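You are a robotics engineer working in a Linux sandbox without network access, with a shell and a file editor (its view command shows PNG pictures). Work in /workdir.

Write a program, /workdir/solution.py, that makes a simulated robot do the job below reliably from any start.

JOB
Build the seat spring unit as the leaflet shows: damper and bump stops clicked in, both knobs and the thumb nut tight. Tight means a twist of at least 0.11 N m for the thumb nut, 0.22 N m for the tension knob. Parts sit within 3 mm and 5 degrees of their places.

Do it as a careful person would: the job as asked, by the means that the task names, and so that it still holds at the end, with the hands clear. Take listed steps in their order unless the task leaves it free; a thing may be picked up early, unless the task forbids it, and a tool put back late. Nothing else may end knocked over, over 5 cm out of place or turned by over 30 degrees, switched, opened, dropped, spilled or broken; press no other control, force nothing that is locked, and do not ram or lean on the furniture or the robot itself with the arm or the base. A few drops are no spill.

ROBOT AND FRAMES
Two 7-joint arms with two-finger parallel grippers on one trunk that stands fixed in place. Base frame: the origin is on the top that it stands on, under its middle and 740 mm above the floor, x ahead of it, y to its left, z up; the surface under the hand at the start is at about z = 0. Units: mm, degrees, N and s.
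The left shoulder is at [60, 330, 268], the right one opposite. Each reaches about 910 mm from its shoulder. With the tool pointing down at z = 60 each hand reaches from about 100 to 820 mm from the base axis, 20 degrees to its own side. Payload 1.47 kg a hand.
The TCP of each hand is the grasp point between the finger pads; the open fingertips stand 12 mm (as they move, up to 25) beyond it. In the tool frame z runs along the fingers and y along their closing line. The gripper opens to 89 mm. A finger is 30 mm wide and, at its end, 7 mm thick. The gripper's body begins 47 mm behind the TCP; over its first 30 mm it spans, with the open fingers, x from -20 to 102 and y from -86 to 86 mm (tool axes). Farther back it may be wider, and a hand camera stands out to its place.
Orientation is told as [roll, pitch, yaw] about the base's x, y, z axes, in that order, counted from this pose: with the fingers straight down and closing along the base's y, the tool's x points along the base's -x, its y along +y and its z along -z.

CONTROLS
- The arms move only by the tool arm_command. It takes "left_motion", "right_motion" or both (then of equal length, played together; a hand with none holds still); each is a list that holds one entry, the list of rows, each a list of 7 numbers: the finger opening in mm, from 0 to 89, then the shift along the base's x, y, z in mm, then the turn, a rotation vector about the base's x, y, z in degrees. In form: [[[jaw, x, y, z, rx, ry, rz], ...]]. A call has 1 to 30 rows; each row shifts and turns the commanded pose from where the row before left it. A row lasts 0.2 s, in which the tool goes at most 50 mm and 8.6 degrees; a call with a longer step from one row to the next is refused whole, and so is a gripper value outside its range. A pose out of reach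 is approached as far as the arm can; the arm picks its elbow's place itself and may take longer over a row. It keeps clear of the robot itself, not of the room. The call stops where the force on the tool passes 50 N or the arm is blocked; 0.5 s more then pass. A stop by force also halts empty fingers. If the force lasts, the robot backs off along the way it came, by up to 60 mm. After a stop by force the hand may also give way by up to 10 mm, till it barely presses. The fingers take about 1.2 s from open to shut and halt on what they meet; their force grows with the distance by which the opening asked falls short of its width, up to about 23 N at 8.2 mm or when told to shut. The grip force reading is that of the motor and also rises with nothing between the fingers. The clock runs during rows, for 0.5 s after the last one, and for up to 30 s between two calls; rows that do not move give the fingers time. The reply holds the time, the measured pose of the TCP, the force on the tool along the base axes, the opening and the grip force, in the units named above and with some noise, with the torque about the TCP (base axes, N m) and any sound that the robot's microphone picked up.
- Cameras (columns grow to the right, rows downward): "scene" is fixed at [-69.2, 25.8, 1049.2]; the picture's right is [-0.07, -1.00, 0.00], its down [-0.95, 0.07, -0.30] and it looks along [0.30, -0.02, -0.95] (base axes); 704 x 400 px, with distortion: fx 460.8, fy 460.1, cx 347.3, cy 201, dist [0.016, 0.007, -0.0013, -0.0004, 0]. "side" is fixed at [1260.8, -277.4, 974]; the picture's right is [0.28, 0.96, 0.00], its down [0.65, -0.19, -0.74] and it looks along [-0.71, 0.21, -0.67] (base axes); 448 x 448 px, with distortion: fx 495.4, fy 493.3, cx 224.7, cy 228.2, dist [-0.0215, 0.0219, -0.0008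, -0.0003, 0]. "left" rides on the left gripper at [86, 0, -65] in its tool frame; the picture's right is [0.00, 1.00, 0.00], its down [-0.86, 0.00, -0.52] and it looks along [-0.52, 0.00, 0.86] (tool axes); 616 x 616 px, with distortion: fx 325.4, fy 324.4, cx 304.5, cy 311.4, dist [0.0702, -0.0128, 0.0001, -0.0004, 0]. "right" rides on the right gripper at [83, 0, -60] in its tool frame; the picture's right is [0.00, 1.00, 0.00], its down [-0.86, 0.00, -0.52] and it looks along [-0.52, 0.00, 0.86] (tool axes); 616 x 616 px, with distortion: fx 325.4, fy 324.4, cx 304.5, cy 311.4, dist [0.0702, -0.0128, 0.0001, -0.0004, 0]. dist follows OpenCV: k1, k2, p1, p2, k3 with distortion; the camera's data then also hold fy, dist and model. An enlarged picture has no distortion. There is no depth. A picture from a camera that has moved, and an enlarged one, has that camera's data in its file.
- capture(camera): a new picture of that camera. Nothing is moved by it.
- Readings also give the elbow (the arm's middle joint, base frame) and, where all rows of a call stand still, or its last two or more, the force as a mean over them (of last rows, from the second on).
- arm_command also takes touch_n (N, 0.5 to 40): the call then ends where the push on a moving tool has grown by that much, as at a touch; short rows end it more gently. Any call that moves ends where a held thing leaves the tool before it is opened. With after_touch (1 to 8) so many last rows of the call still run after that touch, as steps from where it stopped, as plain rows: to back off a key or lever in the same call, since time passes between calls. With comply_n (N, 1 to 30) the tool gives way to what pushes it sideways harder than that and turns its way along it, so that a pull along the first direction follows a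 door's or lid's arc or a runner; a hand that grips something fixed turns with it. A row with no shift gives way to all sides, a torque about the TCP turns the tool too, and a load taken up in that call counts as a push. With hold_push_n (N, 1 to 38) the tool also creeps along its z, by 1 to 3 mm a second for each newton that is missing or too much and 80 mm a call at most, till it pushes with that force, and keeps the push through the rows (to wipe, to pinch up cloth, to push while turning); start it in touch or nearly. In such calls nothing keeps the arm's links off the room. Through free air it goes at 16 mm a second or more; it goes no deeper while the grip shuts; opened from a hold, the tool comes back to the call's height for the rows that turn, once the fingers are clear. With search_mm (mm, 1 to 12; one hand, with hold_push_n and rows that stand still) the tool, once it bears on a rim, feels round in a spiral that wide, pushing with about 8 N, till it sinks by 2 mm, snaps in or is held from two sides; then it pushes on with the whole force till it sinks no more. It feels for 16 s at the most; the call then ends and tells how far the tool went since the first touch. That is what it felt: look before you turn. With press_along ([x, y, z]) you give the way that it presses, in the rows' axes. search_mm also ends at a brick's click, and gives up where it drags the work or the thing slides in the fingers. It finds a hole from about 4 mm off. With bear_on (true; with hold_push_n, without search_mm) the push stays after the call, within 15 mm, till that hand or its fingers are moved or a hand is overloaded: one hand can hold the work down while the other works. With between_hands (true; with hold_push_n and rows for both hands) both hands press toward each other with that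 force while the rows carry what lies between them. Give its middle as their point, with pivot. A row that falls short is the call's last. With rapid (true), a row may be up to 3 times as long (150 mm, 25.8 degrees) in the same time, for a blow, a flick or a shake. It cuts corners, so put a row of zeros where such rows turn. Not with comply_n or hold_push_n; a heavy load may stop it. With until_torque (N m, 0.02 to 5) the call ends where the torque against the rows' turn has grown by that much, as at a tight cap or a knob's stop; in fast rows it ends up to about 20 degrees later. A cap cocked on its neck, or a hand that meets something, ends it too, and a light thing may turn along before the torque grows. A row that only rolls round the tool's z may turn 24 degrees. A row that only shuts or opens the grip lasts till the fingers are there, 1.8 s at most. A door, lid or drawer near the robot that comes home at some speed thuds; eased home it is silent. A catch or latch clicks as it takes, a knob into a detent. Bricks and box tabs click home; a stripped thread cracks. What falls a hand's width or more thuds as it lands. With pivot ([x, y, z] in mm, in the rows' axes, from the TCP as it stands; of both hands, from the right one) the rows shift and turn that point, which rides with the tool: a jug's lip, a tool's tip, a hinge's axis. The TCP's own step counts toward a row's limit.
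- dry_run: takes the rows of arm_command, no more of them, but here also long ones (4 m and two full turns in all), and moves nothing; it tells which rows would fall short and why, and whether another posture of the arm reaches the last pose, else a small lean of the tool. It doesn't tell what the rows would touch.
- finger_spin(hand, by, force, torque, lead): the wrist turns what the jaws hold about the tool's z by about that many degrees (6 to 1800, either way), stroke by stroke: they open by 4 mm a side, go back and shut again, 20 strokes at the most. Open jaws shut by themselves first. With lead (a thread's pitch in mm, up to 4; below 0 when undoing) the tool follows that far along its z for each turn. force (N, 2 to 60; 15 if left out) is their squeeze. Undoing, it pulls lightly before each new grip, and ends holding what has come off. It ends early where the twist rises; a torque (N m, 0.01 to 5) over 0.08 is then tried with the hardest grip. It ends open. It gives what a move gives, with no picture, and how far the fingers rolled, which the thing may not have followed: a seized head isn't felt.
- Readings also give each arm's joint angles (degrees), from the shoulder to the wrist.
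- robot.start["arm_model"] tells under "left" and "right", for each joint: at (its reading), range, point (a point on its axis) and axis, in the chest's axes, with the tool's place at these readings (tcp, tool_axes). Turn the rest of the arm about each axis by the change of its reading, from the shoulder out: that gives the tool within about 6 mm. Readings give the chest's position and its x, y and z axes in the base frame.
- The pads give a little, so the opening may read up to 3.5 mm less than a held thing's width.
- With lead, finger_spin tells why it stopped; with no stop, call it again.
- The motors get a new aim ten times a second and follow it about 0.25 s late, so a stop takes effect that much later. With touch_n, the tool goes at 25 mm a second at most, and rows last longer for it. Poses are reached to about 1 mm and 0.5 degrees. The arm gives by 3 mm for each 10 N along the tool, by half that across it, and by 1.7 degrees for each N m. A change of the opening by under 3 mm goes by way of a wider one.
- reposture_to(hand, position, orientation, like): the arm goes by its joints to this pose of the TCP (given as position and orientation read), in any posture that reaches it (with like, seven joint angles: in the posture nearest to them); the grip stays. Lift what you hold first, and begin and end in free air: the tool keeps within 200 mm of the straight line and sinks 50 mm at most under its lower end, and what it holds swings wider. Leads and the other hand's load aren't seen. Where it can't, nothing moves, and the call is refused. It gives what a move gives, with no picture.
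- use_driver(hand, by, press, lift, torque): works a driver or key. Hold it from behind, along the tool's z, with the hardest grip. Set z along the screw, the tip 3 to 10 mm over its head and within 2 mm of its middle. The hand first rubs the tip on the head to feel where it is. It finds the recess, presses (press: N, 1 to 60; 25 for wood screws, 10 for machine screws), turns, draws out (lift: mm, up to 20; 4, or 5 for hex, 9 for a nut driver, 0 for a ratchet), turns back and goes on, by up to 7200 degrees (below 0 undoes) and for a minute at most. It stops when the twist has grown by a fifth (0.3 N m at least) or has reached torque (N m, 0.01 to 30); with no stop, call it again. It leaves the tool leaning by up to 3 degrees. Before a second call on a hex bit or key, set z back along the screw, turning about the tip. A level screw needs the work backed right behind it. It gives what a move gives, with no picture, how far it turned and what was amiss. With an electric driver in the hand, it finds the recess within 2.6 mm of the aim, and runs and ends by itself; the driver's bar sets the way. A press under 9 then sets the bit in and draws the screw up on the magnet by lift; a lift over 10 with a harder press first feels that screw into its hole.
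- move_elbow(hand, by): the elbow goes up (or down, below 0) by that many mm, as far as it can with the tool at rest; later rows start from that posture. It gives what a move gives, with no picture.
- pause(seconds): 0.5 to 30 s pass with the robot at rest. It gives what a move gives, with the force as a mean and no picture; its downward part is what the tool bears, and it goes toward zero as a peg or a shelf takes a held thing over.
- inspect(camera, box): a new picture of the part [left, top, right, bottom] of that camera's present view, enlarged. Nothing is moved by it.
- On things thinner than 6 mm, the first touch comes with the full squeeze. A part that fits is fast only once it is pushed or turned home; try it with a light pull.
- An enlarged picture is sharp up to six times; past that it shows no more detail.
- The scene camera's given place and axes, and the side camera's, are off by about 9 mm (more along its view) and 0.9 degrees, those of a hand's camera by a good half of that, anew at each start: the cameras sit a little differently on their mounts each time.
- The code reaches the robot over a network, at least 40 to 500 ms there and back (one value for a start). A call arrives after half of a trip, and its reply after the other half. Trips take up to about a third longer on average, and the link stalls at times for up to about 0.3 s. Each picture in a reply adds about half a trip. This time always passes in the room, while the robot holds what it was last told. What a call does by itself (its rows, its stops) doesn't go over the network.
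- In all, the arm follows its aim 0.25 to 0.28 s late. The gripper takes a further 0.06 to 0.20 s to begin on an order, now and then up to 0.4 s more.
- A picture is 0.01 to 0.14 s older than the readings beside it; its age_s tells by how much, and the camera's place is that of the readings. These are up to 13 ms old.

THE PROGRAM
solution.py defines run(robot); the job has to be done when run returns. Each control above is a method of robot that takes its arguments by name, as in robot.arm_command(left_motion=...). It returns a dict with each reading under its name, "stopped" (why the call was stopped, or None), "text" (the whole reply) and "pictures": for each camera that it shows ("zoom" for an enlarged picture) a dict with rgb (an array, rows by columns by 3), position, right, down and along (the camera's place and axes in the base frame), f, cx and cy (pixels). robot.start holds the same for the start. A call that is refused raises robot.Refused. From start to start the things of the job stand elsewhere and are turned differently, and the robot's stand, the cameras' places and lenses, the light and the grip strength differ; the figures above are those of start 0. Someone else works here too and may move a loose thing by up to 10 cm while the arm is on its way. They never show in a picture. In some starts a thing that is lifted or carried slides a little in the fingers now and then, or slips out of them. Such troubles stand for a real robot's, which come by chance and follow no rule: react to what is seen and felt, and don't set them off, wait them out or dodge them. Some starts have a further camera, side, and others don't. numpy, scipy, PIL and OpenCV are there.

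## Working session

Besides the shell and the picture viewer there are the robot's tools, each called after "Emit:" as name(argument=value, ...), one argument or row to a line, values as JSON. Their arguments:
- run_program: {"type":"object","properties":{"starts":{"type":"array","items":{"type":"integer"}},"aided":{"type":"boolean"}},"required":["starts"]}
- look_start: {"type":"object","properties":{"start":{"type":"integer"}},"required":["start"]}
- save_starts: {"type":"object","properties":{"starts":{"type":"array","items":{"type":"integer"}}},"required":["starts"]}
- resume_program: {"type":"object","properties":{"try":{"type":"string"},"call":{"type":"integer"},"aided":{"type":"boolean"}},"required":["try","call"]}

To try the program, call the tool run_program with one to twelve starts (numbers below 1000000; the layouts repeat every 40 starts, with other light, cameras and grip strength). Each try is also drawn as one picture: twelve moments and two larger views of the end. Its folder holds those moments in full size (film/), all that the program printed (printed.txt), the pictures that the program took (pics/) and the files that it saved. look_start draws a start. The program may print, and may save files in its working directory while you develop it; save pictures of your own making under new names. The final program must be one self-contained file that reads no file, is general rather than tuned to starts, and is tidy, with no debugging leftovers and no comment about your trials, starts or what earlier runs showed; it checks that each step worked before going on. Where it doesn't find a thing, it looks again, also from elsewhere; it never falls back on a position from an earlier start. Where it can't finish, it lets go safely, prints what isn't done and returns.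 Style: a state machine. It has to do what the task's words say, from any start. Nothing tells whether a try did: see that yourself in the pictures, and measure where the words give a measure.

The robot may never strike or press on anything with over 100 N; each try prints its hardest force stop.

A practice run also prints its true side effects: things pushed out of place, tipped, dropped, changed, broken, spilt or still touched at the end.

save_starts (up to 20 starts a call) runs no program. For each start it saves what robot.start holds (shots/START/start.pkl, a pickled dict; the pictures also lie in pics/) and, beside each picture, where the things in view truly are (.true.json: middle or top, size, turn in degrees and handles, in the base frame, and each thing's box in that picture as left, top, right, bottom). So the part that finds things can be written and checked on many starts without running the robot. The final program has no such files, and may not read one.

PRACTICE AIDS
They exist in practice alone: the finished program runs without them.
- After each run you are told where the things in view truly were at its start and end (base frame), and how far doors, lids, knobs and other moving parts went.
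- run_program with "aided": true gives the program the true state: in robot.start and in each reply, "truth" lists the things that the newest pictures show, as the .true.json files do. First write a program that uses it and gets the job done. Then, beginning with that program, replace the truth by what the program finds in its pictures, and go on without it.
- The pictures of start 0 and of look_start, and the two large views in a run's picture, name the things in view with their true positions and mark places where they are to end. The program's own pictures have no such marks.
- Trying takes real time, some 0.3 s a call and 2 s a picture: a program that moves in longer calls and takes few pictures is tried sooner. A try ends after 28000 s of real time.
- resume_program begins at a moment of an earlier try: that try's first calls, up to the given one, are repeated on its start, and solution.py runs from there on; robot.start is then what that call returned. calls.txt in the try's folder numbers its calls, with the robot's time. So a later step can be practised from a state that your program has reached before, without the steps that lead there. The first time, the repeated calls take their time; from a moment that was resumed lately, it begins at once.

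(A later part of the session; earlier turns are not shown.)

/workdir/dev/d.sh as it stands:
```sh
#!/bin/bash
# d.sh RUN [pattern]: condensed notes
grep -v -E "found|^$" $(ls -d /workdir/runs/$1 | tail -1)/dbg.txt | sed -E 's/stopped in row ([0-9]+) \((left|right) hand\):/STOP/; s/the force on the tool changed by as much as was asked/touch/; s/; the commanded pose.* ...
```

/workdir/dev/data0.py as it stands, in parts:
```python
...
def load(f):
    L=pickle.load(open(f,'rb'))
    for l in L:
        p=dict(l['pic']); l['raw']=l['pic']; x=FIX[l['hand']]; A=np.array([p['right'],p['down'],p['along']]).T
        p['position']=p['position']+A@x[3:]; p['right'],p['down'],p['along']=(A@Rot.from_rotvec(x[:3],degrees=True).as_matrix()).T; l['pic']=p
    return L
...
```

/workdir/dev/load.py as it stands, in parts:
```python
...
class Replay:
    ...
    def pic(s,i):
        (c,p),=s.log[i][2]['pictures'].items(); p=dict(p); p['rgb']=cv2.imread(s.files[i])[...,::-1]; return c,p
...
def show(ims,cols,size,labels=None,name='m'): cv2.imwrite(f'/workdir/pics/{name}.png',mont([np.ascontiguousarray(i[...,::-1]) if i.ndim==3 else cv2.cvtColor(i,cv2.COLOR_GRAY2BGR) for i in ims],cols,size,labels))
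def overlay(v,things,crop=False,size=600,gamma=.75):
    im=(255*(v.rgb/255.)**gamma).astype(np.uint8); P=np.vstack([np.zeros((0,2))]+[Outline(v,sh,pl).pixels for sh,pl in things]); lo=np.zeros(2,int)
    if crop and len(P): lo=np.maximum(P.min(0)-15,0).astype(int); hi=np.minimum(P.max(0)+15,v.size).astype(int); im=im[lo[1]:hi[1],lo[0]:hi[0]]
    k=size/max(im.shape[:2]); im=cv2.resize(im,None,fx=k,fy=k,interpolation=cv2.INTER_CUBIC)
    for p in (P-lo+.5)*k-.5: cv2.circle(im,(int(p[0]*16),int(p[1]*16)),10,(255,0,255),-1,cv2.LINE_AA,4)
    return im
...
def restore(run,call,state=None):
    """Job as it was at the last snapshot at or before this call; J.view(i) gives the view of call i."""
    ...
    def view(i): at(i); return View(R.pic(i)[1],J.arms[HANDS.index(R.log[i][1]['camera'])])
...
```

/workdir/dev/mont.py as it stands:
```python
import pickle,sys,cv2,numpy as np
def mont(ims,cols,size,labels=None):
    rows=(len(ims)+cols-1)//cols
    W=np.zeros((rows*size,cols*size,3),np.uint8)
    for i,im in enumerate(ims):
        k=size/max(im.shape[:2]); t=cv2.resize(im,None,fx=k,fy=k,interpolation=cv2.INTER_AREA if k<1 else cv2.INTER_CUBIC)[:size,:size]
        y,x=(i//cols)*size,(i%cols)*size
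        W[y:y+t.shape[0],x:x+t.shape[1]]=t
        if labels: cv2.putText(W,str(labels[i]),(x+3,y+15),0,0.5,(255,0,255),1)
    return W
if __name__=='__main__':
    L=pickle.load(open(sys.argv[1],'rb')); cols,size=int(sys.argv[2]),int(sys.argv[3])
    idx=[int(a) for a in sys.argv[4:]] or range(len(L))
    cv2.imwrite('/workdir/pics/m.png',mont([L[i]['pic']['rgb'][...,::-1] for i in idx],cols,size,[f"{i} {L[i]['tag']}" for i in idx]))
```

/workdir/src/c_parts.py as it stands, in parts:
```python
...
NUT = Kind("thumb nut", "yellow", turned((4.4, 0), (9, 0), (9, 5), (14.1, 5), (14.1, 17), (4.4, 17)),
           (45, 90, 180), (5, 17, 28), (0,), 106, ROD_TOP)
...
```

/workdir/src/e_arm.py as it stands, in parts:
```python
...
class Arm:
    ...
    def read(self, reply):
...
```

Emit:
run_program(
  starts=[2,3,4,5,7,11,15,16,17,18,19],
  aided=true,
)

```text
start 2: the program ran to its end; ended at 765 s after 387 calls; force stops 0; side effects: none; picture: runs/016_start2/film.png
truly, at the start (base frame, mm): spring unit base middle [389.0, 19.0, 64.0], turned 75.0 degrees; seat bracket middle [150.0, 112.0, 14.0], turned -11.0 degrees; rubber buffer middle [199.0, -242.0, 6.0], turned 140.0 degrees; spring cup middle [237.0, 441.0, 10.0], turned 92.0 degrees; coil spring middle [457.0, 450.0, 36.0], turned -132.0 degrees; guide bush middle [535.0, -377.0, 14.0], turned 21.0 degrees; spring cup middle [430.0, 297.0, 10.0], turned 176.0 degrees; coil spring middle [396.0, 225.0, 36.0], turned 77.0 degrees; guide bush middle [314.0, -197.0, 14.0], turned 130.0 degrees; damper middle [452.0, -315.0, 55.0], turned -88.0 degrees; thumb nut middle [148.0, -160.0, 9.0], turned -159.0 degrees; bump stop middle [533.0, -318.0, 24.0], turned -145.0 degrees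; tension knob middle [266.0, -354.0, 12.0], turned -122.0 degrees; bump stop middle [157.0, -54.0, 24.0], turned -25.0 degrees; tension knob middle [238.0, -173.0, 12.0], turned 179.0 degrees; parts rack middle [424.0, -261.0, 9.0], turned -88.0 degrees
truly, at the end (base frame, mm): spring unit base middle [389.0, 19.0, 64.0], turned 75.0 degrees; seat bracket middle [389.0, 18.0, 101.0], turned -105.0 degrees; rubber buffer middle [389.0, 18.0, 100.0], turned 33.0 degrees; spring cup middle [362.0, -78.0, 22.0], turned -33.0 degrees; coil spring middle [362.0, -78.0, 53.0], turned -132.0 degrees; guide bush middle [415.0, 115.0, 94.0], turned -130.0 degrees; spring cup middle [415.0, 116.0, 22.0], turned 38.0 degrees; coil spring middle [413.0, 116.0, 53.0], turned 122.0 degrees; guide bush middle [362.0, -78.0, 94.0], turned 8.0 degrees; damper middle [389.0, 19.0, 67.0], turned -43.0 degrees; thumb nut middle [389.0, 19.0, 122.0], turned 64.0 degrees; bump stop middle [402.0, 65.0, 27.0], turned -3.0 degrees; tension knob middle [363.0, -78.0, 128.0], turned 165.0 degrees; bump stop middle [376.0, -27.0, 27.0], turned 50.0 degrees; tension knob middle [415.0, 115.0, 128.0], turned 104.0 degrees
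calls 388 real 1121 cpu 143 MB 304 began 13:02:40

start 3: the program ran to its end; ended at 722 s after 356 calls; force stops 0; side effects: none; picture: runs/016_start3/film.png
truly, at the start (base frame, mm): spring unit base middle [380.0, 150.0, 64.0], turned -90.0 degrees; seat bracket middle [126.0, 191.0, 14.0], turned 165.0 degrees; rubber buffer middle [234.0, -10.0, 6.0], turned -164.0 degrees; spring cup middle [397.0, 449.0, 10.0], turned 162.0 degrees; coil spring middle [205.0, 378.0, 36.0], turned -43.0 degrees; guide bush middle [587.0, -125.0, 14.0], turned -9.0 degrees; spring cup middle [346.0, 578.0, 10.0], turned -129.0 degrees; coil spring middle [249.0, 466.0, 36.0], turned -134.0 degrees; guide bush middle [214.0, -125.0, 14.0], turned -116.0 degrees; damper middle [438.0, -224.0, 55.0], turned -96.0 degrees; thumb nut middle [290.0, -29.0, 9.0], turned 96.0 degrees; bump stop middle [481.0, 180.0, 24.0], turned 173.0 degrees; tension knob middle [281.0, -129.0, 12.0], turned 170.0 degrees; bump stop middle [175.0, -199.0, 24.0], turned 134.0 degrees; tension knob middle [296.0, -215.0, 12.0], turned 89.0 degrees; leaflet middle [626.0, 155.0, 133.0], turned -85.0 degrees
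truly, at the end (base frame, mm): spring unit base middle [380.0, 149.0, 64.0], turned -90.0 degrees; seat bracket middle [381.0, 149.0, 101.0], turned -90.0 degrees; rubber buffer middle [380.0, 150.0, 100.0], turned -103.0 degrees; spring cup middle [381.0, 249.0, 22.0], turned 175.0 degrees; coil spring middle [381.0, 50.0, 53.0], turned -148.0 degrees; guide bush middle [380.0, 50.0, 94.0], turned 81.0 degrees; spring cup middle [380.0, 50.0, 22.0], turned -120.0 degrees; coil spring middle [381.0, 249.0, 53.0], turned 120.0 degrees; guide bush middle [380.0, 249.0, 94.0], turned -27.0 degrees; damper middle [380.0, 149.0, 67.0], turned 24.0 degrees; thumb nut middle [380.0, 149.0, 122.0], turned -172.0 degrees; bump stop middle [380.0, 197.0, 27.0], turned -8.0 degrees; tension knob middle [380.0, 249.0, 128.0], turned 150.0 degrees; bump stop middle [380.0, 101.0, 27.0], turned 14.0 degrees; tension knob middle [380.0, 49.0, 128.0], turned 0.0 degrees
calls 357 real 1113 cpu 186 MB 303 began 13:02:42

start 4: the program ran to its end; ended at 811 s after 394 calls; force stops 0; side effects: none; picture: runs/016_start4/film.png
truly, at the start (base frame, mm): spring unit base middle [380.0, 50.0, 64.0], turned -90.0 degrees; seat bracket middle [178.0, 192.0, 12.0], turned 74.0 degrees; rubber buffer middle [602.0, -263.0, 6.0], turned 21.0 degrees; spring cup middle [455.0, 449.0, 10.0], turned 35.0 degrees; coil spring middle [397.0, 235.0, 36.0], turned 179.0 degrees; guide bush middle [140.0, -89.0, 14.0], turned 8.0 degrees; spring cup middle [194.0, 407.0, 10.0], turned 140.0 degrees; coil spring middle [572.0, 355.0, 36.0], turned 29.0 degrees; guide bush middle [506.0, -348.0, 14.0], turned -125.0 degrees; damper middle [473.0, -253.0, 55.0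], turned -85.0 degrees; thumb nut middle [369.0, -421.0, 9.0], turned 25.0 degrees; bump stop middle [74.0, -45.0, 24.0], turned -160.0 degrees; tension knob middle [242.0, -331.0, 12.0], turned -38.0 degrees; bump stop middle [333.0, -313.0, 24.0], turned -96.0 degrees; tension knob middle [319.0, -131.0, 12.0], turned 111.0 degrees; parts rack middle [442.0, -201.0, 9.0], turned -85.0 degrees
truly, at the end (base frame, mm): spring unit base middle [380.0, 50.0, 64.0], turned -90.0 degrees; seat bracket middle [379.0, 50.0, 101.0], turned -90.0 degrees; rubber buffer middle [380.0, 49.0, 100.0], turned 67.0 degrees; spring cup middle [380.0, 149.0, 22.0], turned 64.0 degrees; coil spring middle [381.0, -50.0, 53.0], turned -136.0 degrees; guide bush middle [380.0, -50.0, 94.0], turned -157.0 degrees; spring cup middle [379.0, -51.0, 22.0], turned -22.0 degrees; coil spring middle [380.0, 148.0, 53.0], turned 59.0 degrees; guide bush middle [380.0, 150.0, 94.0], turned 99.0 degrees; damper middle [380.0, 50.0, 67.0], turned -40.0 degrees; thumb nut middle [380.0, 50.0, 122.0], turned 99.0 degrees; bump stop middle [380.0, 98.0, 27.0], turned 68.0 degrees; tension knob middle [380.0, -50.0, 128.0], turned 135.0 degrees; bump stop middle [380.0, 2.0, 27.0], turned -73.0 degrees; tension knob middle [380.0, 150.0, 128.0], turned 135.0 degrees
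the bump stop has not clicked in
pick: the fingers did not close on the tension knob as they should
calls 395 real 1198 cpu 215 MB 310 began 13:02:10

start 5: the program ran to its end; ended at 872 s after 459 calls; force stops 0; side effects: none; picture: runs/016_start5/film.png
truly, at the start (base frame, mm): spring unit base middle [449.0, 2.0, 64.0], turned 101.0 degrees; seat bracket middle [158.0, 128.0, 15.0], turned -170.0 degrees; rubber buffer middle [228.0, -223.0, 6.0], turned 82.0 degrees; spring cup middle [397.0, 210.0, 10.0], turned -121.0 degrees; coil spring middle [264.0, 328.0, 36.0], turned 96.0 degrees; guide bush middle [281.0, -27.0, 14.0], turned 37.0 degrees; spring cup middle [365.0, 443.0, 10.0], turned -114.0 degrees; coil spring middle [566.0, 319.0, 36.0], turned 77.0 degrees; guide bush middle [515.0, -265.0, 14.0], turned 87.0 degrees; damper middle [423.0, -302.0, 55.0], turned -87.0 degrees; thumb nut middle [370.0, -370.0, 9.0], turned -111.0 degrees; bump stop middle [180.0, -282.0, 24.0], turned 12.0 degrees; tension knob middle [283.0, -233.0, 12.0], turned -91.0 degrees; bump stop middle [240.0, -124.0, 24.0], turned 15.0 degrees; tension knob middle [70.0, -112.0, 12.0], turned 179.0 degrees; bracket rest middle [227.0, 146.0, 6.0], turned -98.0 degrees
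truly, at the end (base frame, mm): spring unit base middle [449.0, 2.0, 64.0], turned 101.0 degrees; seat bracket middle [449.0, 2.0, 101.0], turned -78.0 degrees; rubber buffer middle [449.0, 2.0, 100.0], turned 168.0 degrees; spring cup middle [430.0, 99.0, 22.0], turned -18.0 degrees; coil spring middle [470.0, -96.0, 53.0], turned 57.0 degrees; guide bush middle [469.0, -96.0, 94.0], turned -68.0 degrees; spring cup middle [469.0, -96.0, 22.0], turned -90.0 degrees; coil spring middle [429.0, 98.0, 53.0], turned 107.0 degrees; guide bush middle [429.0, 100.0, 94.0], turned 127.0 degrees; damper middle [449.0, 2.0, 67.0], turned -28.0 degrees; thumb nut middle [449.0, 2.0, 122.0], turned 85.0 degrees; bump stop middle [458.0, -45.0, 27.0], turned 144.0 degrees; tension knob middle [430.0, 100.0, 128.0], turned -169.0 degrees; bump stop middle [440.0, 49.0, 27.0], turned -94.0 degrees; tension knob middle [468.0, -96.0, 128.0], turned -109.0 degrees
the bump stop has not clicked in
carry: the part slipped out of the fingers
pick: the fingers did not close on the tension knob as they should
calls 460 real 1219 cpu 194 MB 299 began 13:02:14

start 7: the program ran to its end; ended at 891 s after 402 calls; force stops 0; side effects: none; picture: runs/016_start7/film.png
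truly, at the start (base frame, mm): spring unit base middle [600.0, -30.0, 64.0], turned 180.0 degrees; seat bracket middle [677.0, 193.0, 12.0], turned -10.0 degrees; rubber buffer middle [130.0, 95.0, 6.0], turned 49.0 degrees; spring cup middle [610.0, -137.0, 10.0], turned 81.0 degrees; coil spring middle [863.0, -257.0, 36.0], turned 88.0 degrees; guide bush middle [205.0, -153.0, 14.0], turned 134.0 degrees; spring cup middle [802.0, 29.0, 10.0], turned -172.0 degrees; coil spring middle [831.0, -47.0, 36.0], turned -32.0 degrees; guide bush middle [280.0, 226.0, 14.0], turned -83.0 degrees; damper middle [214.0, -75.0, 55.0], turned 178.0 degrees; thumb nut middle [332.0, -185.0, 9.0], turned -134.0 degrees; bump stop middle [342.0, 91.0, 24.0], turned 10.0 degrees; tension knob middle [435.0, 70.0, 12.0], turned 170.0 degrees; bump stop middle [510.0, 164.0, 24.0], turned 161.0 degrees; tension knob middle [395.0, 234.0, 12.0], turned 109.0 degrees; leaflet middle [600.0, -289.0, 133.0], turned 180.0 degrees
truly, at the end (base frame, mm): spring unit base middle [600.0, -30.0, 64.0], turned 180.0 degrees; seat bracket middle [600.0, -30.0, 101.0], turned 0.0 degrees; rubber buffer middle [600.0, -30.0, 100.0], turned 124.0 degrees; spring cup middle [501.0, -30.0, 22.0], turned -155.0 degrees; coil spring middle [501.0, -29.0, 53.0], turned 5.0 degrees; guide bush middle [500.0, -31.0, 94.0], turned -148.0 degrees; spring cup middle [699.0, -31.0, 22.0], turned 143.0 degrees; coil spring middle [700.0, -31.0, 53.0], turned -107.0 degrees; guide bush middle [700.0, -30.0, 94.0], turned 97.0 degrees; damper middle [600.0, -30.0, 67.0], turned -167.0 degrees; thumb nut middle [600.0, -30.0, 122.0], turned -120.0 degrees; bump stop middle [552.0, -30.0, 27.0],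 turned 24.0 degrees; tension knob middle [700.0, -30.0, 128.0], turned 90.0 degrees; bump stop middle [648.0, -30.0, 27.0], turned -168.0 degrees; tension knob middle [500.0, -30.0, 128.0], turned 60.0 degrees
calls 403 real 1259 cpu 218 MB 337 began 13:02:14

start 11: the program ran to its end; ended at 849 s after 388 calls; force stops 0; side effects: none; picture: runs/016_start11/film.png
truly, at the start (base frame, mm): spring unit base middle [446.0, -191.0, 64.0], turned -45.0 degrees; seat bracket middle [296.0, -374.0, 18.0], turned -81.0 degrees; rubber buffer middle [448.0, -498.0, 6.0], turned -171.0 degrees; spring cup middle [132.0, -172.0, 10.0], turned -62.0 degrees; coil spring middle [231.0, -31.0, 36.0], turned -97.0 degrees; guide bush middle [500.0, -423.0, 14.0], turned 149.0 degrees; spring cup middle [127.0, 122.0, 10.0], turned 58.0 degrees; coil spring middle [535.0, -141.0, 36.0], turned -117.0 degrees; guide bush middle [554.0, -447.0, 14.0], turned 141.0 degrees; damper middle [741.0, -357.0, 55.0], turned -42.0 degrees; thumb nut middle [595.0, -184.0, 9.0], turned -4.0 degrees; bump stop middle [529.0, -375.0, 24.0], turned -49.0 degrees; tension knob middle [692.0, -542.0, 12.0], turned 87.0 degrees; bump stop middle [860.0, -283.0, 24.0], turned 28.0 degrees; tension knob middle [780.0, -493.0, 12.0], turned -158.0 degrees; leaflet middle [682.0, -72.0, 133.0], turned -44.0 degrees
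truly, at the end (base frame, mm): spring unit base middle [445.0, -191.0, 64.0], turned -45.0 degrees; seat bracket middle [445.0, -191.0, 101.0], turned 135.0 degrees; rubber buffer middle [445.0, -192.0, 100.0], turned -34.0 degrees; spring cup middle [516.0, -262.0, 22.0], turned 144.0 degrees; coil spring middle [516.0, -262.0, 53.0], turned 5.0 degrees; guide bush middle [516.0, -262.0, 94.0], turned -46.0 degrees; spring cup middle [375.0, -120.0, 22.0], turned 2.0 degrees; coil spring middle [374.0, -121.0, 53.0], turned -42.0 degrees; guide bush middle [374.0, -121.0, 94.0], turned -83.0 degrees; damper middle [445.0, -191.0, 67.0], turned 18.0 degrees; thumb nut middle [445.0, -191.0, 122.0], turned 41.0 degrees; bump stop middle [411.0, -157.0, 27.0], turned 176.0 degrees; tension knob middle [375.0, -120.0, 128.0], turned 165.0 degrees; bump stop middle [479.0, -225.0, 27.0], turned 28.0 degrees; tension knob middle [516.0, -262.0, 128.0], turned 165.0 degrees
carry: the part slipped out of the fingers
calls 389 real 1150 cpu 158 MB 299 began 13:02:43

start 15: the program ran to its end; ended at 633 s after 351 calls; force stops 0; side effects: none; picture: runs/016_start15/film.png
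truly, at the start (base frame, mm): spring unit base middle [330.0, 0.0, 64.0], turned -90.0 degrees; seat bracket middle [265.0, 206.0, 12.0], turned -173.0 degrees; rubber buffer middle [104.0, -131.0, 6.0], turned 41.0 degrees; spring cup middle [70.0, 106.0, 10.0], turned -145.0 degrees; coil spring middle [440.0, 148.0, 36.0], turned -106.0 degrees; guide bush middle [438.0, -186.0, 14.0], turned -133.0 degrees; spring cup middle [392.0, 313.0, 10.0], turned -152.0 degrees; coil spring middle [261.0, 402.0, 36.0], turned 57.0 degrees; guide bush middle [267.0, -269.0, 14.0], turned -77.0 degrees; damper middle [384.0, -389.0, 55.0], turned -103.0 degrees; thumb nut middle [240.0, -146.0, 9.0], turned 0.0 degrees; bump stop middle [491.0, -347.0, 24.0], turned -93.0 degrees; tension knob middle [79.0, -65.0, 12.0], turned 43.0 degrees; bump stop middle [361.0, -178.0, 24.0], turned -38.0 degrees; tension knob middle [446.0, -86.0, 12.0], turned -80.0 degrees; leaflet middle [589.0, 0.0, 133.0], turned -90.0 degrees
truly, at the end (base frame, mm): spring unit base middle [330.0, 0.0, 64.0], turned -90.0 degrees; seat bracket middle [330.0, 0.0, 101.0], turned -90.0 degrees; rubber buffer middle [330.0, 1.0, 100.0], turned 86.0 degrees; spring cup middle [330.0, -100.0, 22.0], turned 140.0 degrees; coil spring middle [330.0, 98.0, 53.0], turned -106.0 degrees; guide bush middle [330.0, -100.0, 94.0], turned 2.0 degrees; spring cup middle [330.0, 99.0, 22.0], turned -106.0 degrees; coil spring middle [330.0, -100.0, 53.0], turned -47.0 degrees; guide bush middle [330.0, 100.0, 94.0], turned 43.0 degrees; damper middle [330.0, 0.0, 67.0], turned -42.0 degrees; thumb nut middle [330.0, 0.0, 122.0], turned 90.0 degrees; bump stop middle [330.0, 48.0, 27.0], turned 101.0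 degrees; tension knob middle [330.0, -100.0, 128.0], turned 1.0 degrees; bump stop middle [330.0, -48.0, 27.0], turned -9.0 degrees; tension knob middle [330.0, 100.0, 128.0], turned -120.0 degrees
calls 352 real 954 cpu 126 MB 306 began 13:03:14

start 16: the program ran to its end; ended at 1258 s after 548 calls; force stops 0; side effects: none; picture: runs/016_start16/film.png
truly, at the start (base frame, mm): spring unit base middle [472.0, 32.0, 64.0], turned 90.0 degrees; seat bracket middle [196.0, 146.0, 12.0], turned 94.0 degrees; rubber buffer middle [197.0, -119.0, 6.0], turned -131.0 degrees; spring cup middle [354.0, 41.0, 10.0], turned -134.0 degrees; coil spring middle [520.0, 399.0, 36.0], turned 172.0 degrees; guide bush middle [287.0, -109.0, 14.0], turned -104.0 degrees; spring cup middle [324.0, 216.0, 10.0], turned 117.0 degrees; coil spring middle [403.0, 289.0, 36.0], turned -80.0 degrees; guide bush middle [240.0, -194.0, 14.0], turned 31.0 degrees; damper middle [426.0, -298.0, 55.0], turned -91.0 degrees; thumb nut middle [509.0, -281.0, 9.0], turned 80.0 degrees; bump stop middle [267.0, -49.0, 24.0], turned 0.0 degrees; tension knob middle [109.0, -93.0, 12.0], turned -82.0 degrees; bump stop middle [318.0, -386.0, 24.0], turned -179.0 degrees; tension knob middle [442.0, -428.0, 12.0], turned -64.0 degrees; parts rack middle [401.0, -242.0, 9.0], turned -91.0 degrees
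truly, at the end (base frame, mm): spring unit base middle [472.0, 32.0, 64.0], turned 91.0 degrees; seat bracket middle [472.0, 33.0, 101.0], turned -89.0 degrees; rubber buffer middle [472.0, 31.0, 100.0], turned -86.0 degrees; spring cup middle [471.0, 131.0, 22.0], turned -32.0 degrees; coil spring middle [472.0, 130.0, 53.0], turned -157.0 degrees; guide bush middle [473.0, -68.0, 94.0], turned 14.0 degrees; spring cup middle [472.0, -68.0, 22.0], turned -156.0 degrees; coil spring middle [472.0, -69.0, 53.0], turned -35.0 degrees; guide bush middle [471.0, 132.0, 94.0], turned 31.0 degrees; damper middle [472.0, 32.0, 67.0], turned -61.0 degrees; thumb nut middle [560.0, -338.0, 9.0], turned -17.0 degrees; bump stop middle [471.0, 80.0, 27.0], turned 135.0 degrees; tension knob middle [473.0, -68.0, 128.0], turned 120.0 degrees; bump stop middle [472.0, -16.0, 27.0], turned 106.0 degrees; tension knob middle [471.0, 132.0, 128.0], turned -45.0 degrees
carry: the part slipped out of the fingers
not done: 1 x thumb nut
calls 549 real 1470 cpu 286 MB 301 began 13:02:17

start 17: the program ran to its end; ended at 606 s after 353 calls; force stops 0; side effects: none; picture: runs/016_start17/film.png
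truly, at the start (base frame, mm): spring unit base middle [380.0, 50.0, 64.0], turned -90.0 degrees; seat bracket middle [153.0, -27.0, 12.0], turned -102.0 degrees; rubber buffer middle [176.0, -240.0, 6.0], turned -142.0 degrees; spring cup middle [455.0, 247.0, 10.0], turned -171.0 degrees; coil spring middle [482.0, 101.0, 36.0], turned -156.0 degrees; guide bush middle [83.0, -233.0, 14.0], turned -82.0 degrees; spring cup middle [467.0, 490.0, 10.0], turned 98.0 degrees; coil spring middle [364.0, 404.0, 36.0], turned 48.0 degrees; guide bush middle [476.0, -95.0, 14.0], turned -131.0 degrees; damper middle [407.0, -310.0, 55.0], turned -85.0 degrees; thumb nut middle [528.0, -286.0, 9.0], turned 34.0 degrees; bump stop middle [258.0, -102.0, 24.0], turned 102.0 degrees; tension knob middle [500.0, -7.0, 12.0], turned 172.0 degrees; bump stop middle [297.0, 47.0, 24.0], turned 78.0 degrees; tension knob middle [255.0, -181.0, 12.0], turned 13.0 degrees; bracket rest middle [250.0, 50.0, 6.0], turned -90.0 degrees
truly, at the end (base frame, mm): spring unit base middle [380.0, 50.0, 64.0], turned -90.0 degrees; seat bracket middle [380.0, 50.0, 101.0], turned -90.0 degrees; rubber buffer middle [380.0, 49.0, 100.0], turned 114.0 degrees; spring cup middle [379.0, 150.0, 22.0], turned 166.0 degrees; coil spring middle [379.0, 151.0, 53.0], turned -140.0 degrees; guide bush middle [380.0, -50.0, 94.0], turned -37.0 degrees; spring cup middle [379.0, -50.0, 22.0], turned 116.0 degrees; coil spring middle [378.0, -50.0, 53.0], turned 77.0 degrees; guide bush middle [380.0, 150.0, 94.0], turned -131.0 degrees; damper middle [380.0, 50.0, 67.0], turned -40.0 degrees; thumb nut middle [380.0, 50.0, 122.0], turned 80.0 degrees; bump stop middle [380.0, 2.0, 27.0], turned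 -78.0 degrees; tension knob middle [380.0, -50.0, 128.0], turned 180.0 degrees; bump stop middle [380.0, 98.0, 27.0], turned -42.0 degrees; tension knob middle [380.0, 150.0, 128.0], turned -60.0 degrees
calls 354 real 924 cpu 110 MB 301 began 13:03:12

start 18: the program ran to its end; ended at 692 s after 352 calls; force stops 0; side effects: none; picture: runs/016_start18/film.png
truly, at the start (base frame, mm): spring unit base middle [454.0, -137.0, 64.0], turned -34.0 degrees; seat bracket middle [344.0, -415.0, 21.0], turned -158.0 degrees; rubber buffer middle [837.0, -322.0, 6.0], turned -27.0 degrees; spring cup middle [175.0, 102.0, 10.0], turned -100.0 degrees; coil spring middle [235.0, -8.0, 36.0], turned 106.0 degrees; guide bush middle [377.0, -221.0, 14.0], turned -169.0 degrees; spring cup middle [435.0, 139.0, 10.0], turned -37.0 degrees; coil spring middle [172.0, -83.0, 36.0], turned -8.0 degrees; guide bush middle [774.0, -509.0, 14.0], turned 122.0 degrees; damper middle [744.0, -416.0, 55.0], turned -43.0 degrees; thumb nut middle [834.0, -441.0, 9.0], turned -120.0 degrees; bump stop middle [507.0, -346.0, 24.0], turned 144.0 degrees; tension knob middle [535.0, -496.0, 12.0], turned 66.0 degrees; bump stop middle [618.0, -499.0, 24.0], turned 80.0 degrees; tension knob middle [428.0, -563.0, 12.0], turned -146.0 degrees; bracket rest middle [360.0, -316.0, 6.0], turned -56.0 degrees
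truly, at the end (base frame, mm): spring unit base middle [454.0, -137.0, 64.0], turned -34.0 degrees; seat bracket middle [454.0, -137.0, 101.0], turned -34.0 degrees; rubber buffer middle [454.0, -137.0, 100.0], turned -136.0 degrees; spring cup middle [371.0, -81.0, 22.0], turned 43.0 degrees; coil spring middle [372.0, -82.0, 53.0], turned -108.0 degrees; guide bush middle [371.0, -82.0, 94.0], turned -53.0 degrees; spring cup middle [536.0, -193.0, 22.0], turned 113.0 degrees; coil spring middle [536.0, -192.0, 53.0], turned -102.0 degrees; guide bush middle [537.0, -192.0, 94.0], turned 133.0 degrees; damper middle [454.0, -137.0, 67.0], turned -1.0 degrees; thumb nut middle [454.0, -137.0, 122.0], turned -139.0 degrees; bump stop middle [414.0, -110.0, 27.0], turned -115.0 degrees; tension knob middle [371.0, -81.0, 128.0], turned 176.0 degrees; bump stop middle [494.0, -164.0, 27.0], turned -134.0 degrees; tension knob middle [537.0, -193.0, 128.0], turned -64.0 degrees
calls 353 real 957 cpu 108 MB 301 began 13:03:08

start 19: the program ran to its end; ended at 837 s after 390 calls; force stops 0; side effects: none; picture: runs/016_start19/film.png
truly, at the start (base frame, mm): spring unit base middle [383.0, -131.0, 64.0], turned 131.0 degrees; seat bracket middle [299.0, -381.0, 18.0], turned -88.0 degrees; rubber buffer middle [538.0, -567.0, 6.0], turned 164.0 degrees; spring cup middle [157.0, -74.0, 10.0], turned 40.0 degrees; coil spring middle [358.0, 153.0, 36.0], turned -35.0 degrees; guide bush middle [594.0, -273.0, 14.0], turned 110.0 degrees; spring cup middle [181.0, -276.0, 10.0], turned -29.0 degrees; coil spring middle [112.0, -1.0, 36.0], turned -39.0 degrees; guide bush middle [640.0, -584.0, 14.0], turned 174.0 degrees; damper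 middle [734.0, -426.0, 55.0], turned -46.0 degrees; thumb nut middle [795.0, -307.0, 9.0], turned -73.0 degrees; bump stop middle [616.0, -465.0, 24.0], turned -58.0 degrees; tension knob middle [522.0, -387.0, 12.0], turned 37.0 degrees; bump stop middle [551.0, -238.0, 24.0], turned -21.0 degrees; tension knob middle [466.0, -435.0, 12.0], turned 27.0 degrees; leaflet middle [645.0, -22.0, 133.0], turned -45.0 degrees
truly, at the end (base frame, mm): spring unit base middle [382.0, -131.0, 64.0], turned 131.0 degrees; seat bracket middle [382.0, -130.0, 101.0], turned -49.0 degrees; rubber buffer middle [383.0, -130.0, 100.0], turned -94.0 degrees; spring cup middle [317.0, -55.0, 22.0], turned 78.0 degrees; coil spring middle [319.0, -55.0, 53.0], turned 96.0 degrees; guide bush middle [317.0, -55.0, 94.0], turned 1.0 degrees; spring cup middle [448.0, -205.0, 22.0], turned -122.0 degrees; coil spring middle [448.0, -204.0, 53.0], turned -89.0 degrees; guide bush middle [448.0, -205.0, 94.0], turned -85.0 degrees; damper middle [382.0, -131.0, 67.0], turned 160.0 degrees; thumb nut middle [382.0, -131.0, 122.0], turned -122.0 degrees; bump stop middle [351.0, -94.0, 27.0], turned -123.0 degrees; tension knob middle [448.0, -206.0, 128.0], turned -19.0 degrees; bump stop middle [414.0, -167.0, 27.0], turned 147.0 degrees; tension knob middle [317.0, -55.0, 128.0], turned 101.0 degrees
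pick: the fingers did not close on the bump stop as they should
the bump stop has not clicked in
calls 391 real 1151 cpu 167 MB 305 began 13:02:39
```

```bash
cd /workdir; grep -n "" runs/016_start16/dbg.txt | sed -n '/plan thumb nut/,$p' | sed -E 's/ +/ /g' | cut -c1-150 | head -60; for r in 4 5 19; do echo == $r; dev/d.sh 016_start$r 130 | grep -B6 -A3 "pushed" | grep -A9 -B1 -E "over" | head -0; done
```

```text
148:[325 666s] plan thumb nut right 0 1.8 lean 0 drop 0
149:[331 681s] seen [ 509.5 -281.1 -0. ] [ 1. 0.4 -0. ] 0 0.94
150:[334 688s] gripped 27.9 [-0.5 -0.2 1.2]
151:[336 692s] TROUBLE carry the part slipped out of the fingers
152:[343 704s] scene picture
153:[346 709s] found thumb nut [ 557.1 -334.6 8.5] 0 0.75
154:[346 709s] missing [] 1
155:[351 719s] look_over thumb nut [ 559.5 -338.6 7.6] 180 -56 0.78
156:[351 719s] plan thumb nut right None 19.8 lean 120 drop 0
157:[357 746s] seen [ 559.8 -337.8 16.1] [0.3 0.8 0. ] 180 0.32
158:[360 751s] scene picture
159:[363 756s] found thumb nut [ 558.6 -336.9 8.5] 0 0.81
160:[363 756s] missing [] 1
161:[368 766s] look_over thumb nut [ 559.5 -338.6 7.8] 180 -59 0.85
162:[368 766s] plan thumb nut right None 19.8 lean 120 drop 0
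163:[374 792s] seen [ 559.4 -337.4 16.3] [-0.1 1.1 -0. ] 180 0.33
164:[377 798s] scene picture
165:[380 804s] found thumb nut [ 559.1 -336.7 8.5] 0 0.76
166:[380 804s] missing [] 1
167:[385 815s] look_over thumb nut [ 559.4 -338.4 8.8] 176 -22 0.69
168:[385 815s] plan thumb nut right None 19.9 lean 120 drop 0
169:[391 841s] seen [ 559.8 -338.1 17.3] [ 0.9 0. -0. ] 176 0.51
170:[391 841s] plan thumb nut right None 20.0 lean 120 drop 0
171:[393 847s] seen [ 559.2 -338.2 17.3] [-0.5 -0.1 -0. ] 176 0.36
172:[396 852s] scene picture
173:[399 858s] found thumb nut [ 559.2 -336.5 8.5] 0 0.76
174:[399 858s] missing [] 1
175:[404 868s] look_over thumb nut [ 560.1 -338.7 7.2] 178 -30 0.72
176:[404 868s] plan thumb nut right None 19.8 lean 120 drop 0
177:[410 893s] seen [ 559.2 -337.2 15.7] [-0.5 1.3 -0. ] 178 0.34
178:[413 899s] scene picture
179:[416 904s] found thumb nut [ 559. -336.7 8.5] 0 0.79
180:[416 904s] missing [] 1
181:[421 915s] look_over thumb nut [ 559.2 -338.7 8.5] 180 3 0.73
182:[421 915s] plan thumb nut right None 19.8 lean 120 drop 0
183:[427 939s] seen [ 559.2 -337.9 17. ] [-0.1 0.8 -0. ] 180 0.32
184:[430 945s] scene picture
185:[433 950s] found thumb nut [ 559.3 -336.7 8.5] 0 0.75
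186:[433 950s] missing [] 1
187:[438 960s] look_over thumb nut [ 559.4 -338.3 7.5] 180 -39 0.79
188:[438 960s] plan thumb nut right None 19.8 lean 120 drop 0
189:[444 984s] seen [ 559.5 -337.3 16. ] [ 0.2 0.9 -0. ] 180 0.33
190:[447 989s] scene picture
191:[450 994s] found thumb nut [ 557. -337.1 8.5] 0 0.76
192:[450 994s] missing [] 1
193:[455 1004s] look_over thumb nut [ 559.4 -338.5 7.5] 179 -36 0.77
194:[455 1004s] plan thumb nut right None 19.8 lean 120 drop 0
195:[461 1028s] seen [ 559.2 -337.6 16. ] [-0.2 0.9 -0. ] 179 0.31
196:[464 1034s] scene picture
197:[467 1040s] found thumb nut [ 559.4 -336.6 8.5] 0 0.76
198:[467 1040s] missing [] 1
199:[472 1050s] look_over thumb nut [ 559.4 -338.4 7.9] 180 -79 0.85
200:[472 1050s] plan thumb nut right None 19.8 lean 120 drop 0
201:[478 1074s] seen [ 559.4 -337.5 16.4] [-0. 0.8 -0. ] 180 0.32
202:[481 1079s] scene picture
203:[484 1085s] found thumb nut [ 558.8 -335.2 8.5] 0 0.75
204:[484 1085s] missing [] 1
205:[489 1095s] look_over thumb nut [ 559.6 -338.4 7.5] 179 -32 0.74
206:[489 1095s] plan thumb nut right None 19.8 lean 120 drop 0
207:[495 1119s] seen [ 559.4 -338.1 16. ] [-0.1 0.2 -0. ] 179 0.31
== 4
== 5
== 19
```

```bash
cd /workdir; for r in 4 5 19; do echo == $r; dev/d.sh 016_start$r 130 | awk '/plan bump/{p=1} /plan spring cup/{p=0} p' | grep -v -E "base|seen|gripped|scene|missing" ; done
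```

```text
== 4
[85 200s] plan bump stop left -48 1.7 lean 4 drop 0
[100 257s] held [-0. -0.3 0.] [0.4 -0.1 0.] 0.92 23.4
[104 263s] over [0.2 0.1 14.6] [-0.1 0.1 0.2]
[105 265s] down [0.2 0.3 0.7] [-1.2 0.9 2.4] False 
[106 266s] pushed [-0.2 0.3 -0.1] [-5.7 6. 15.9] False snap
[109 270s] check [0. 0.2 -1.4] 0.77
[109 270s] plan bump stop left 48 13.9 lean 30 drop 0
[119 316s] held [0.1 0.5 -0.] [-1.4 0.4 0.8] 0.93 24.2
[122 320s] over [0.6 0.6 15.] [0.1 0.1 0.]
[123 322s] down [0.6 0.6 1.4] [0.3 -0.4 0.5] True 
[124 323s] down [0.6 0.6 1.4] [-1. 0.4 6.2] False 
[125 325s] pushed [0.4 0.6 1.4] [-0.9 -0.2 1.5] True 
[126 328s] pushed [0.6 0.7 1.] [-0.4 0. 1.4] True 
[131 335s] check [0.4 0.4 0.4] 0.82
[131 335s] plan bump stop left 48 0.9 lean 0 drop 0
[138 348s] down [-0.2 -0.4 -0.1] [2.2 1.7 1.4] False 
[139 349s] pushed [0.2 0.3 -1.4] [-1.1 9.8 15.] False snap
[142 353s] check [0.6 0.7 -1.7] 0.76
== 5
[78 170s] plan bump stop left 48 1.2 lean 0 drop 0
[94 226s] held [-0.2 -0.6 -0.3] [-0.6 0. 0.] 0.95 23.1
[98 230s] over [0.3 0. 13.2] [0. -0. 0.2]
[99 232s] down [-0.9 -1.1 -0.2] [0.7 -0.8 -2.] True snap
[102 235s] check [-0.5 -0.8 -0.6] 0.93
[102 235s] plan bump stop right -48 9.9 lean 38 drop 0
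[118 281s] held [0.3 -0.8 -0.9] [1.1 1. -0.8] 0.9 23.6
[120 283s] over [0.3 -0.5 12.8] [0. 0.3 0.1]
[121 285s] down [0.4 0.2 1.] [1.9 -0.6 4.7] False 
[122 286s] down [0.4 0.1 1.] [2. -0.5 5.5] False 
[123 288s] pushed [0.5 0.1 0.9] [-4.1 -5.6 20.3] False 
[124 289s] pushed [0.5 0.2 1.3] [0.7 0.8 1.8] True 
[129 296s] check [0.2 -0.2 0.6] 0.85
[129 296s] plan bump stop right -48 0.9 lean 0 drop 0
[137 310s] down [0.7 0.4 -0.2] [-0.3 0.2 1.1] False 
[138 311s] pushed [0.6 0.4 -1.1] [-2.6 -2.4 12.3] False snap
[141 314s] check [0.7 0.9 -1.3] 0.72
== 19
[79 206s] plan bump stop right 48 0.9 lean 0 drop 0
[86 221s] TROUBLE pick the fingers did not close on the bump stop as they should
[102 259s] look_over bump stop [517.6 -308. 12.] 90 65 0.77
[102 259s] plan bump stop right 48 3.7 lean 4 drop 0
[114 312s] held [-0.2 -0.3 -0.] [0.5 -0.5 -0.] 0.89 23.1
[118 317s] over [-1. 0.9 15.] [-0. -0. 0.1]
[119 320s] down [0.3 -0.5 -0.1] [1.8 -0.6 -3.3] True snap
[122 323s] check [-0.4 0.1 -3.2] 0.73
[122 323s] plan bump stop left -48 11.4 lean 30 drop 0
[139 371s] held [0. -0.1 -0.7] [0.1 1. -0.1] 0.93 23.2
[142 375s] over [0.3 -0.2 14.] [-0. 0.1 0.1]
[143 378s] down [0.9 -0.4 1.2] [-0.7 1.4 4.1] False 
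[144 379s] down [0.9 -0.4 1.2] [-0.7 0. 4.2] False 
[145 380s] pushed [1. -0.4 1.2] [-5.5 7.1 16.2] False 
[146 383s] pushed [0.9 -0.3 1.2] [-1.1 -0.5 2.4] True 
[151 390s] check [-0. -0.4 0.2] 0.88
[151 390s] plan bump stop left -48 0.9 lean 0 drop 0
[157 403s] down [0.4 -0.1 -0.2] [-0.4 0.2 1.9] False 
[158 405s] pushed [-0.2 0.1 -1.3] [-3.4 5.3 11.4] False snap
[161 409s] check [0.5 -0.1 -1.4] 0.73
```

```bash
cd /workdir; export OMP_NUM_THREADS=1; python - <<'E'
exec(open('/workdir/dev/load.py').read())
J=restore('016_start16',351,'approach'); R=J.R
print([t for t in R.log[357][2]['truth'] if 'nut' in t['name']])
idx=[i for i in range(346,358) if i in R.files]; print(idx)
ims=[overlay(J.view(i),[(NUT.shape,J.part.pose)],False,450) for i in idx[-3:]]
sc=[i for i in R.files if R.log[i][1]['camera']=='scene'][:2]
show(ims,3,450)
a,b=[R.pic(i)[1]['rgb'] for i in sc]
d=np.abs(cv2.GaussianBlur(a.astype(np.float32),(0,0),1)-cv2.GaussianBlur(b.astype(np.float32),(0,0),1)).max(2)
cv2.imwrite('pics/m2.png',np.vstack([np.hstack([a[...,::-1],b[...,::-1]]),np.hstack([cv2.cvtColor(np.clip(d*6,0,255).astype(np.uint8),cv2.COLOR_GRAY2BGR)]*2)])[:, :])
E
```

```text
[{'name': 'thumb nut', 'centre': [560.0, -338.0, 9.0], 'size': [28.0, 28.0, 17.0], 'yaw': -17.0, 'tilt': 180, 'foot_top_z': [0.0, 17.0]}]
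[346, 348, 351, 357]
```

View /workdir/pics/m.png

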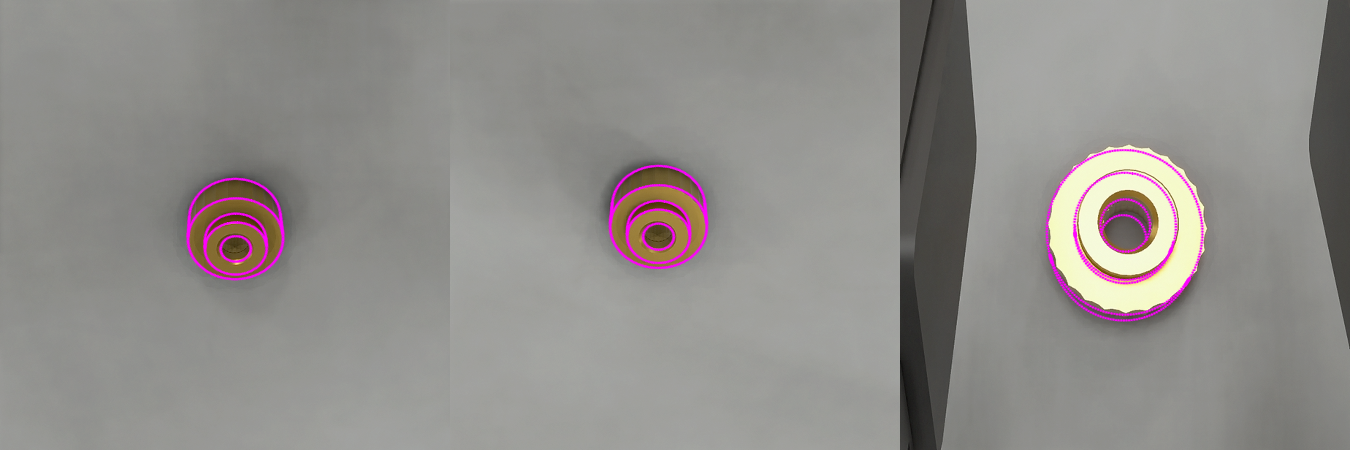

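View /workdir/pics/m2.png

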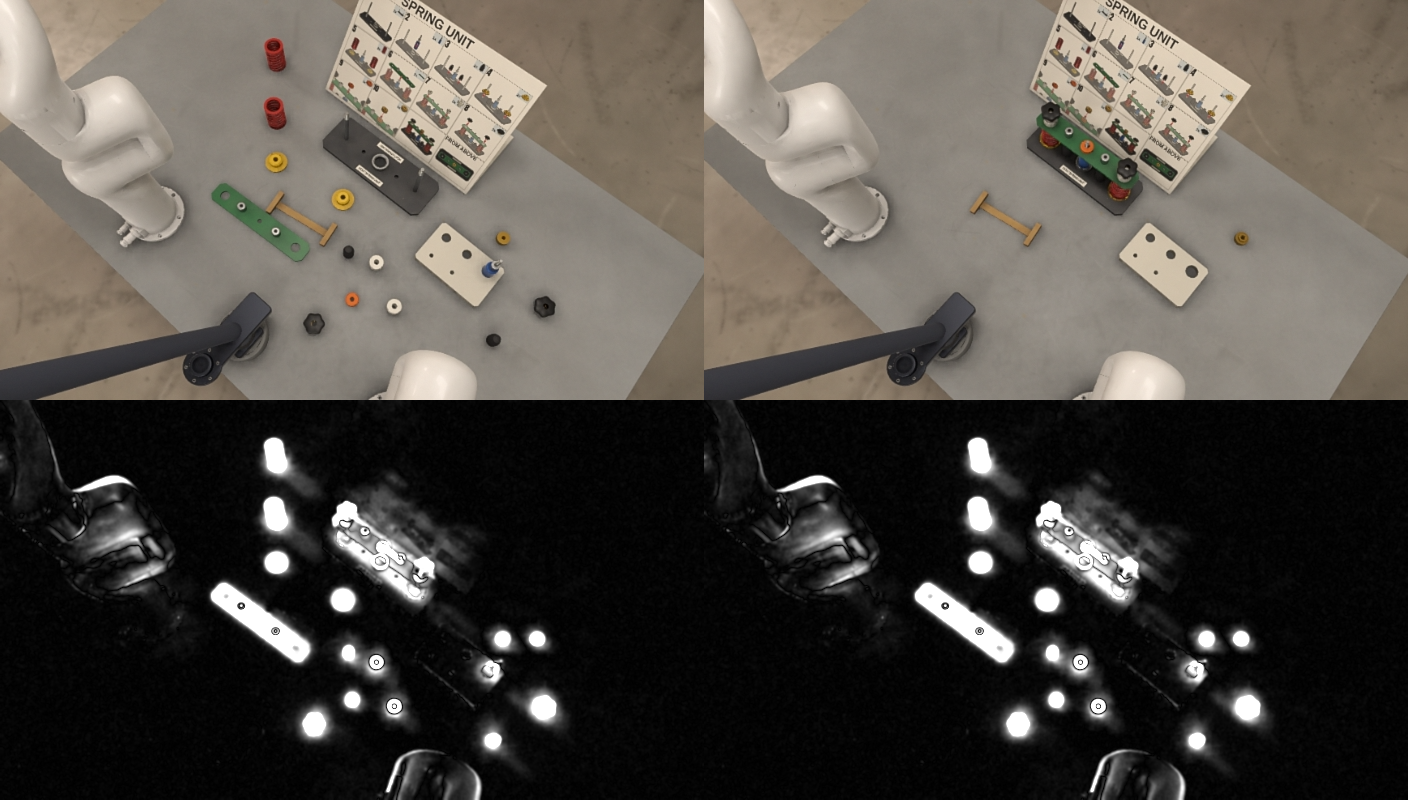

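```bash
cd /workdir; for r in 5 11; do echo == $r; dev/d.sh 016_start$r 130 | grep -B3 -A14 "slipped" | grep -v -E "base|scene|missing" ; done; grep -h "held" runs/016*/dbg.txt | awk '{print $(NF-1)}' | sort -n | head -12 | tr '\n' ' '; echo; grep -h -B1 adapt runs/016*/dbg.txt | cut -c1-120; grep -h " seen" runs/016*/dbg.txt | awk '{print $NF}' | sort -n | head -30 | tr '\n' ' '; echo;  grep -h " check" runs/016*/dbg.txt | awk '{print $NF}' | sort -n | head -30 | tr '\n' ' '
```

```text
== 5
[257 515s] plan guide bush right 100 2.0 lean 0 drop 0
[263 527s] seen [281. -27.4 0.] [0.2 0.1 0.] 0 0.92
[268 535s] gripped 28.8 [0.8 -0.5 0.7]
[271 540s] TROUBLE carry the part slipped out of the fingers
[286 568s] look_over guide bush [295. -10.8 14.] 0 -98 0.86
[286 568s] plan guide bush right 100 2.0 lean 0 drop 0
[289 584s] seen [515.4 -265.4 0.] [0.1 0.1 0.] 0 0.9
[294 593s] gripped 29.5 [0.5 -0.1 0.7]
[298 597s] held [-0.1 -0.3 -0.6] [0.2 -0.3 -0.] 0.96 29.5
[300 598s] over [0.1 0.5 52.9] [0.1 -0. 0.1]
[301 601s] down [-0.8 0.6 0.9] [2.5 1.5 1.2] False 
[304 604s] check [-0.8 0.7 0.9] 0.89
[304 604s] plan guide bush right -100 2.0 lean 0 drop 0
[308 612s] seen [294.6 -11.4 -0.] [-0.4 -0.6 0.] 0 0.93
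== 11
[160 417s] plan spring right 100 0.8 lean 0 drop 0
[166 430s] seen [230.2 -31.8 -0.] [-0. -0.4 -0.] 0 0.84
[171 440s] gripped 43.4 [0.3 -0.7 0.2]
[174 446s] TROUBLE carry the part slipped out of the fingers
[190 477s] look_over spring [240.1 -49.7 36.] 0 -91 0.89
[190 477s] plan spring left 100 0.8 lean 0 drop 0
[193 489s] seen [534.8 -141.6 -0.] [-0.3 -0.7 -0.] 0 0.94
[197 498s] gripped 44.2 [0.2 0.5 0.3]
[202 505s] held [-0.4 -0.3 -0.] [0. 0.1 -0.] 0.87 44.2
[205 509s] over [0.3 0.4 115.7] [-0.2 0.1 -0.1]
[206 515s] down [0.3 -1.1 0.1] [0.3 -0.3 -1.7] False 
[209 519s] check [-0. -0.9 -0.3] 0.96
[209 519s] plan spring right -100 1.1 lean 0 drop 0
[216 535s] seen [239.3 -49.8 0.] [-0.8 -0.1 -0.] 0 0.84
measured measured measured measured measured measured measured measured measured measured one one 
0.28 0.31 0.31 0.32 0.32 0.32 0.32 0.33 0.33 0.33 0.34 0.36 0.51 0.65 0.71 0.73 0.74 0.76 0.76 0.76 0.78 0.78 0.8 0.8 0.81 0.81 0.81 0.81 0.82 0.82 
0.65 0.7 0.71 0.71 0.72 0.72 0.73 0.73 0.74 0.74 0.75 0.76 0.76 0.76 0.77 0.77 0.77 0.78 0.79 0.79 0.79 0.8 0.8 0.8 0.82 0.82 0.82 0.82 0.83 0.83 
```

```bash
cd /workdir; grep -h " held \[" runs/016*/dbg.txt | awk '{print $(NF-1)}' | sort -n | head -14 | tr '\n' ' '; echo; grep -H " held \[" runs/016*/dbg.txt runs/015*/dbg.txt| python -c "
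import sys,re
for l in sys.stdin:
    v=re.findall(r'\[([^\]]*)\]',l); a=[float(x) for x in v[1].split()]; b=[float(x) for x in v[2].split()]
    if max(map(abs,a))>2.5 or max(map(abs,b))>3.5: print(re.sub(' +',' ',l.strip())[5:].replace('/dbg.txt',''))
"; grep -H "plan bracket" runs/01[56]*/dbg.txt | cut -c6-100
```

```text
0.68 0.8 0.8 0.81 0.81 0.82 0.82 0.82 0.83 0.85 0.85 0.86 0.86 0.86 
016_start16:[107 248s] held [-0.3 0.1 3.3] [-0. 0.5 0. ] 0.82 23.1
016_start16:[211 460s] held [ 3.5 -0.4 1.3] [ 1.5 3.5 -3.3] 0.92 18.1
016_start16:[292 609s] held [0.2 0. 3.9] [-0.1 0.8 -0.1] 0.9 38.8
016_start4:[234 521s] held [ 2. -0.7 2.7] [ 2.5 2.8 -1.4] 0.92 18.4
016_start5:[362 725s] held [ 1.1 -0.3 1. ] [-0.1 4.2 0.1] 0.9 39.0
015_start12:[137 371s] held [-23.2 1.1 19.6] [-0. 22.9 0.4] 0.48 22.8
015_start12:[177 480s] held [ -4.3 0.8 -10. ] [-0.3 -8.8 -0.5] 0.69 25.3
015_start14/dbg.txt:[231 504s] plan bracket left 0 9.8 lean 8 drop 0
015_start6/dbg.txt:[186 458s] plan bracket left 0 6.0 lean 0 drop 0
015_start9/dbg.txt:[182 398s] plan bracket right 0 4.0 lean 0 drop 0
016_start11/dbg.txt:[236 576s] plan bracket right 0 3.5 lean 0 drop 0
016_start15/dbg.txt:[194 378s] plan bracket right 0 2.8 lean 0 drop 0
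016_start16/dbg.txt:[196 427s] plan bracket right 0 7.1 lean 0 drop 0
016_start17/dbg.txt:[195 367s] plan bracket left 0 7.0 lean 0 drop 0
016_start18/dbg.txt:[195 413s] plan bracket right 0 1.8 lean 0 drop 0
016_start19/dbg.txt:[247 583s] plan bracket right 0 3.1 lean 0 drop 0
016_start2/dbg.txt:[206 430s] plan bracket right 0 3.9 lean 0 drop 0
016_start3/dbg.txt:[199 436s] plan bracket left 0 10.9 lean 16 drop 0
016_start4/dbg.txt:[220 492s] plan bracket left 0 9.7 lean 8 drop 0
016_start5/dbg.txt:[235 473s] plan bracket right 0 3.1 lean 0 drop 0
016_start7/dbg.txt:[243 604s] plan bracket left 0 2.8 lean 0 drop 0
```

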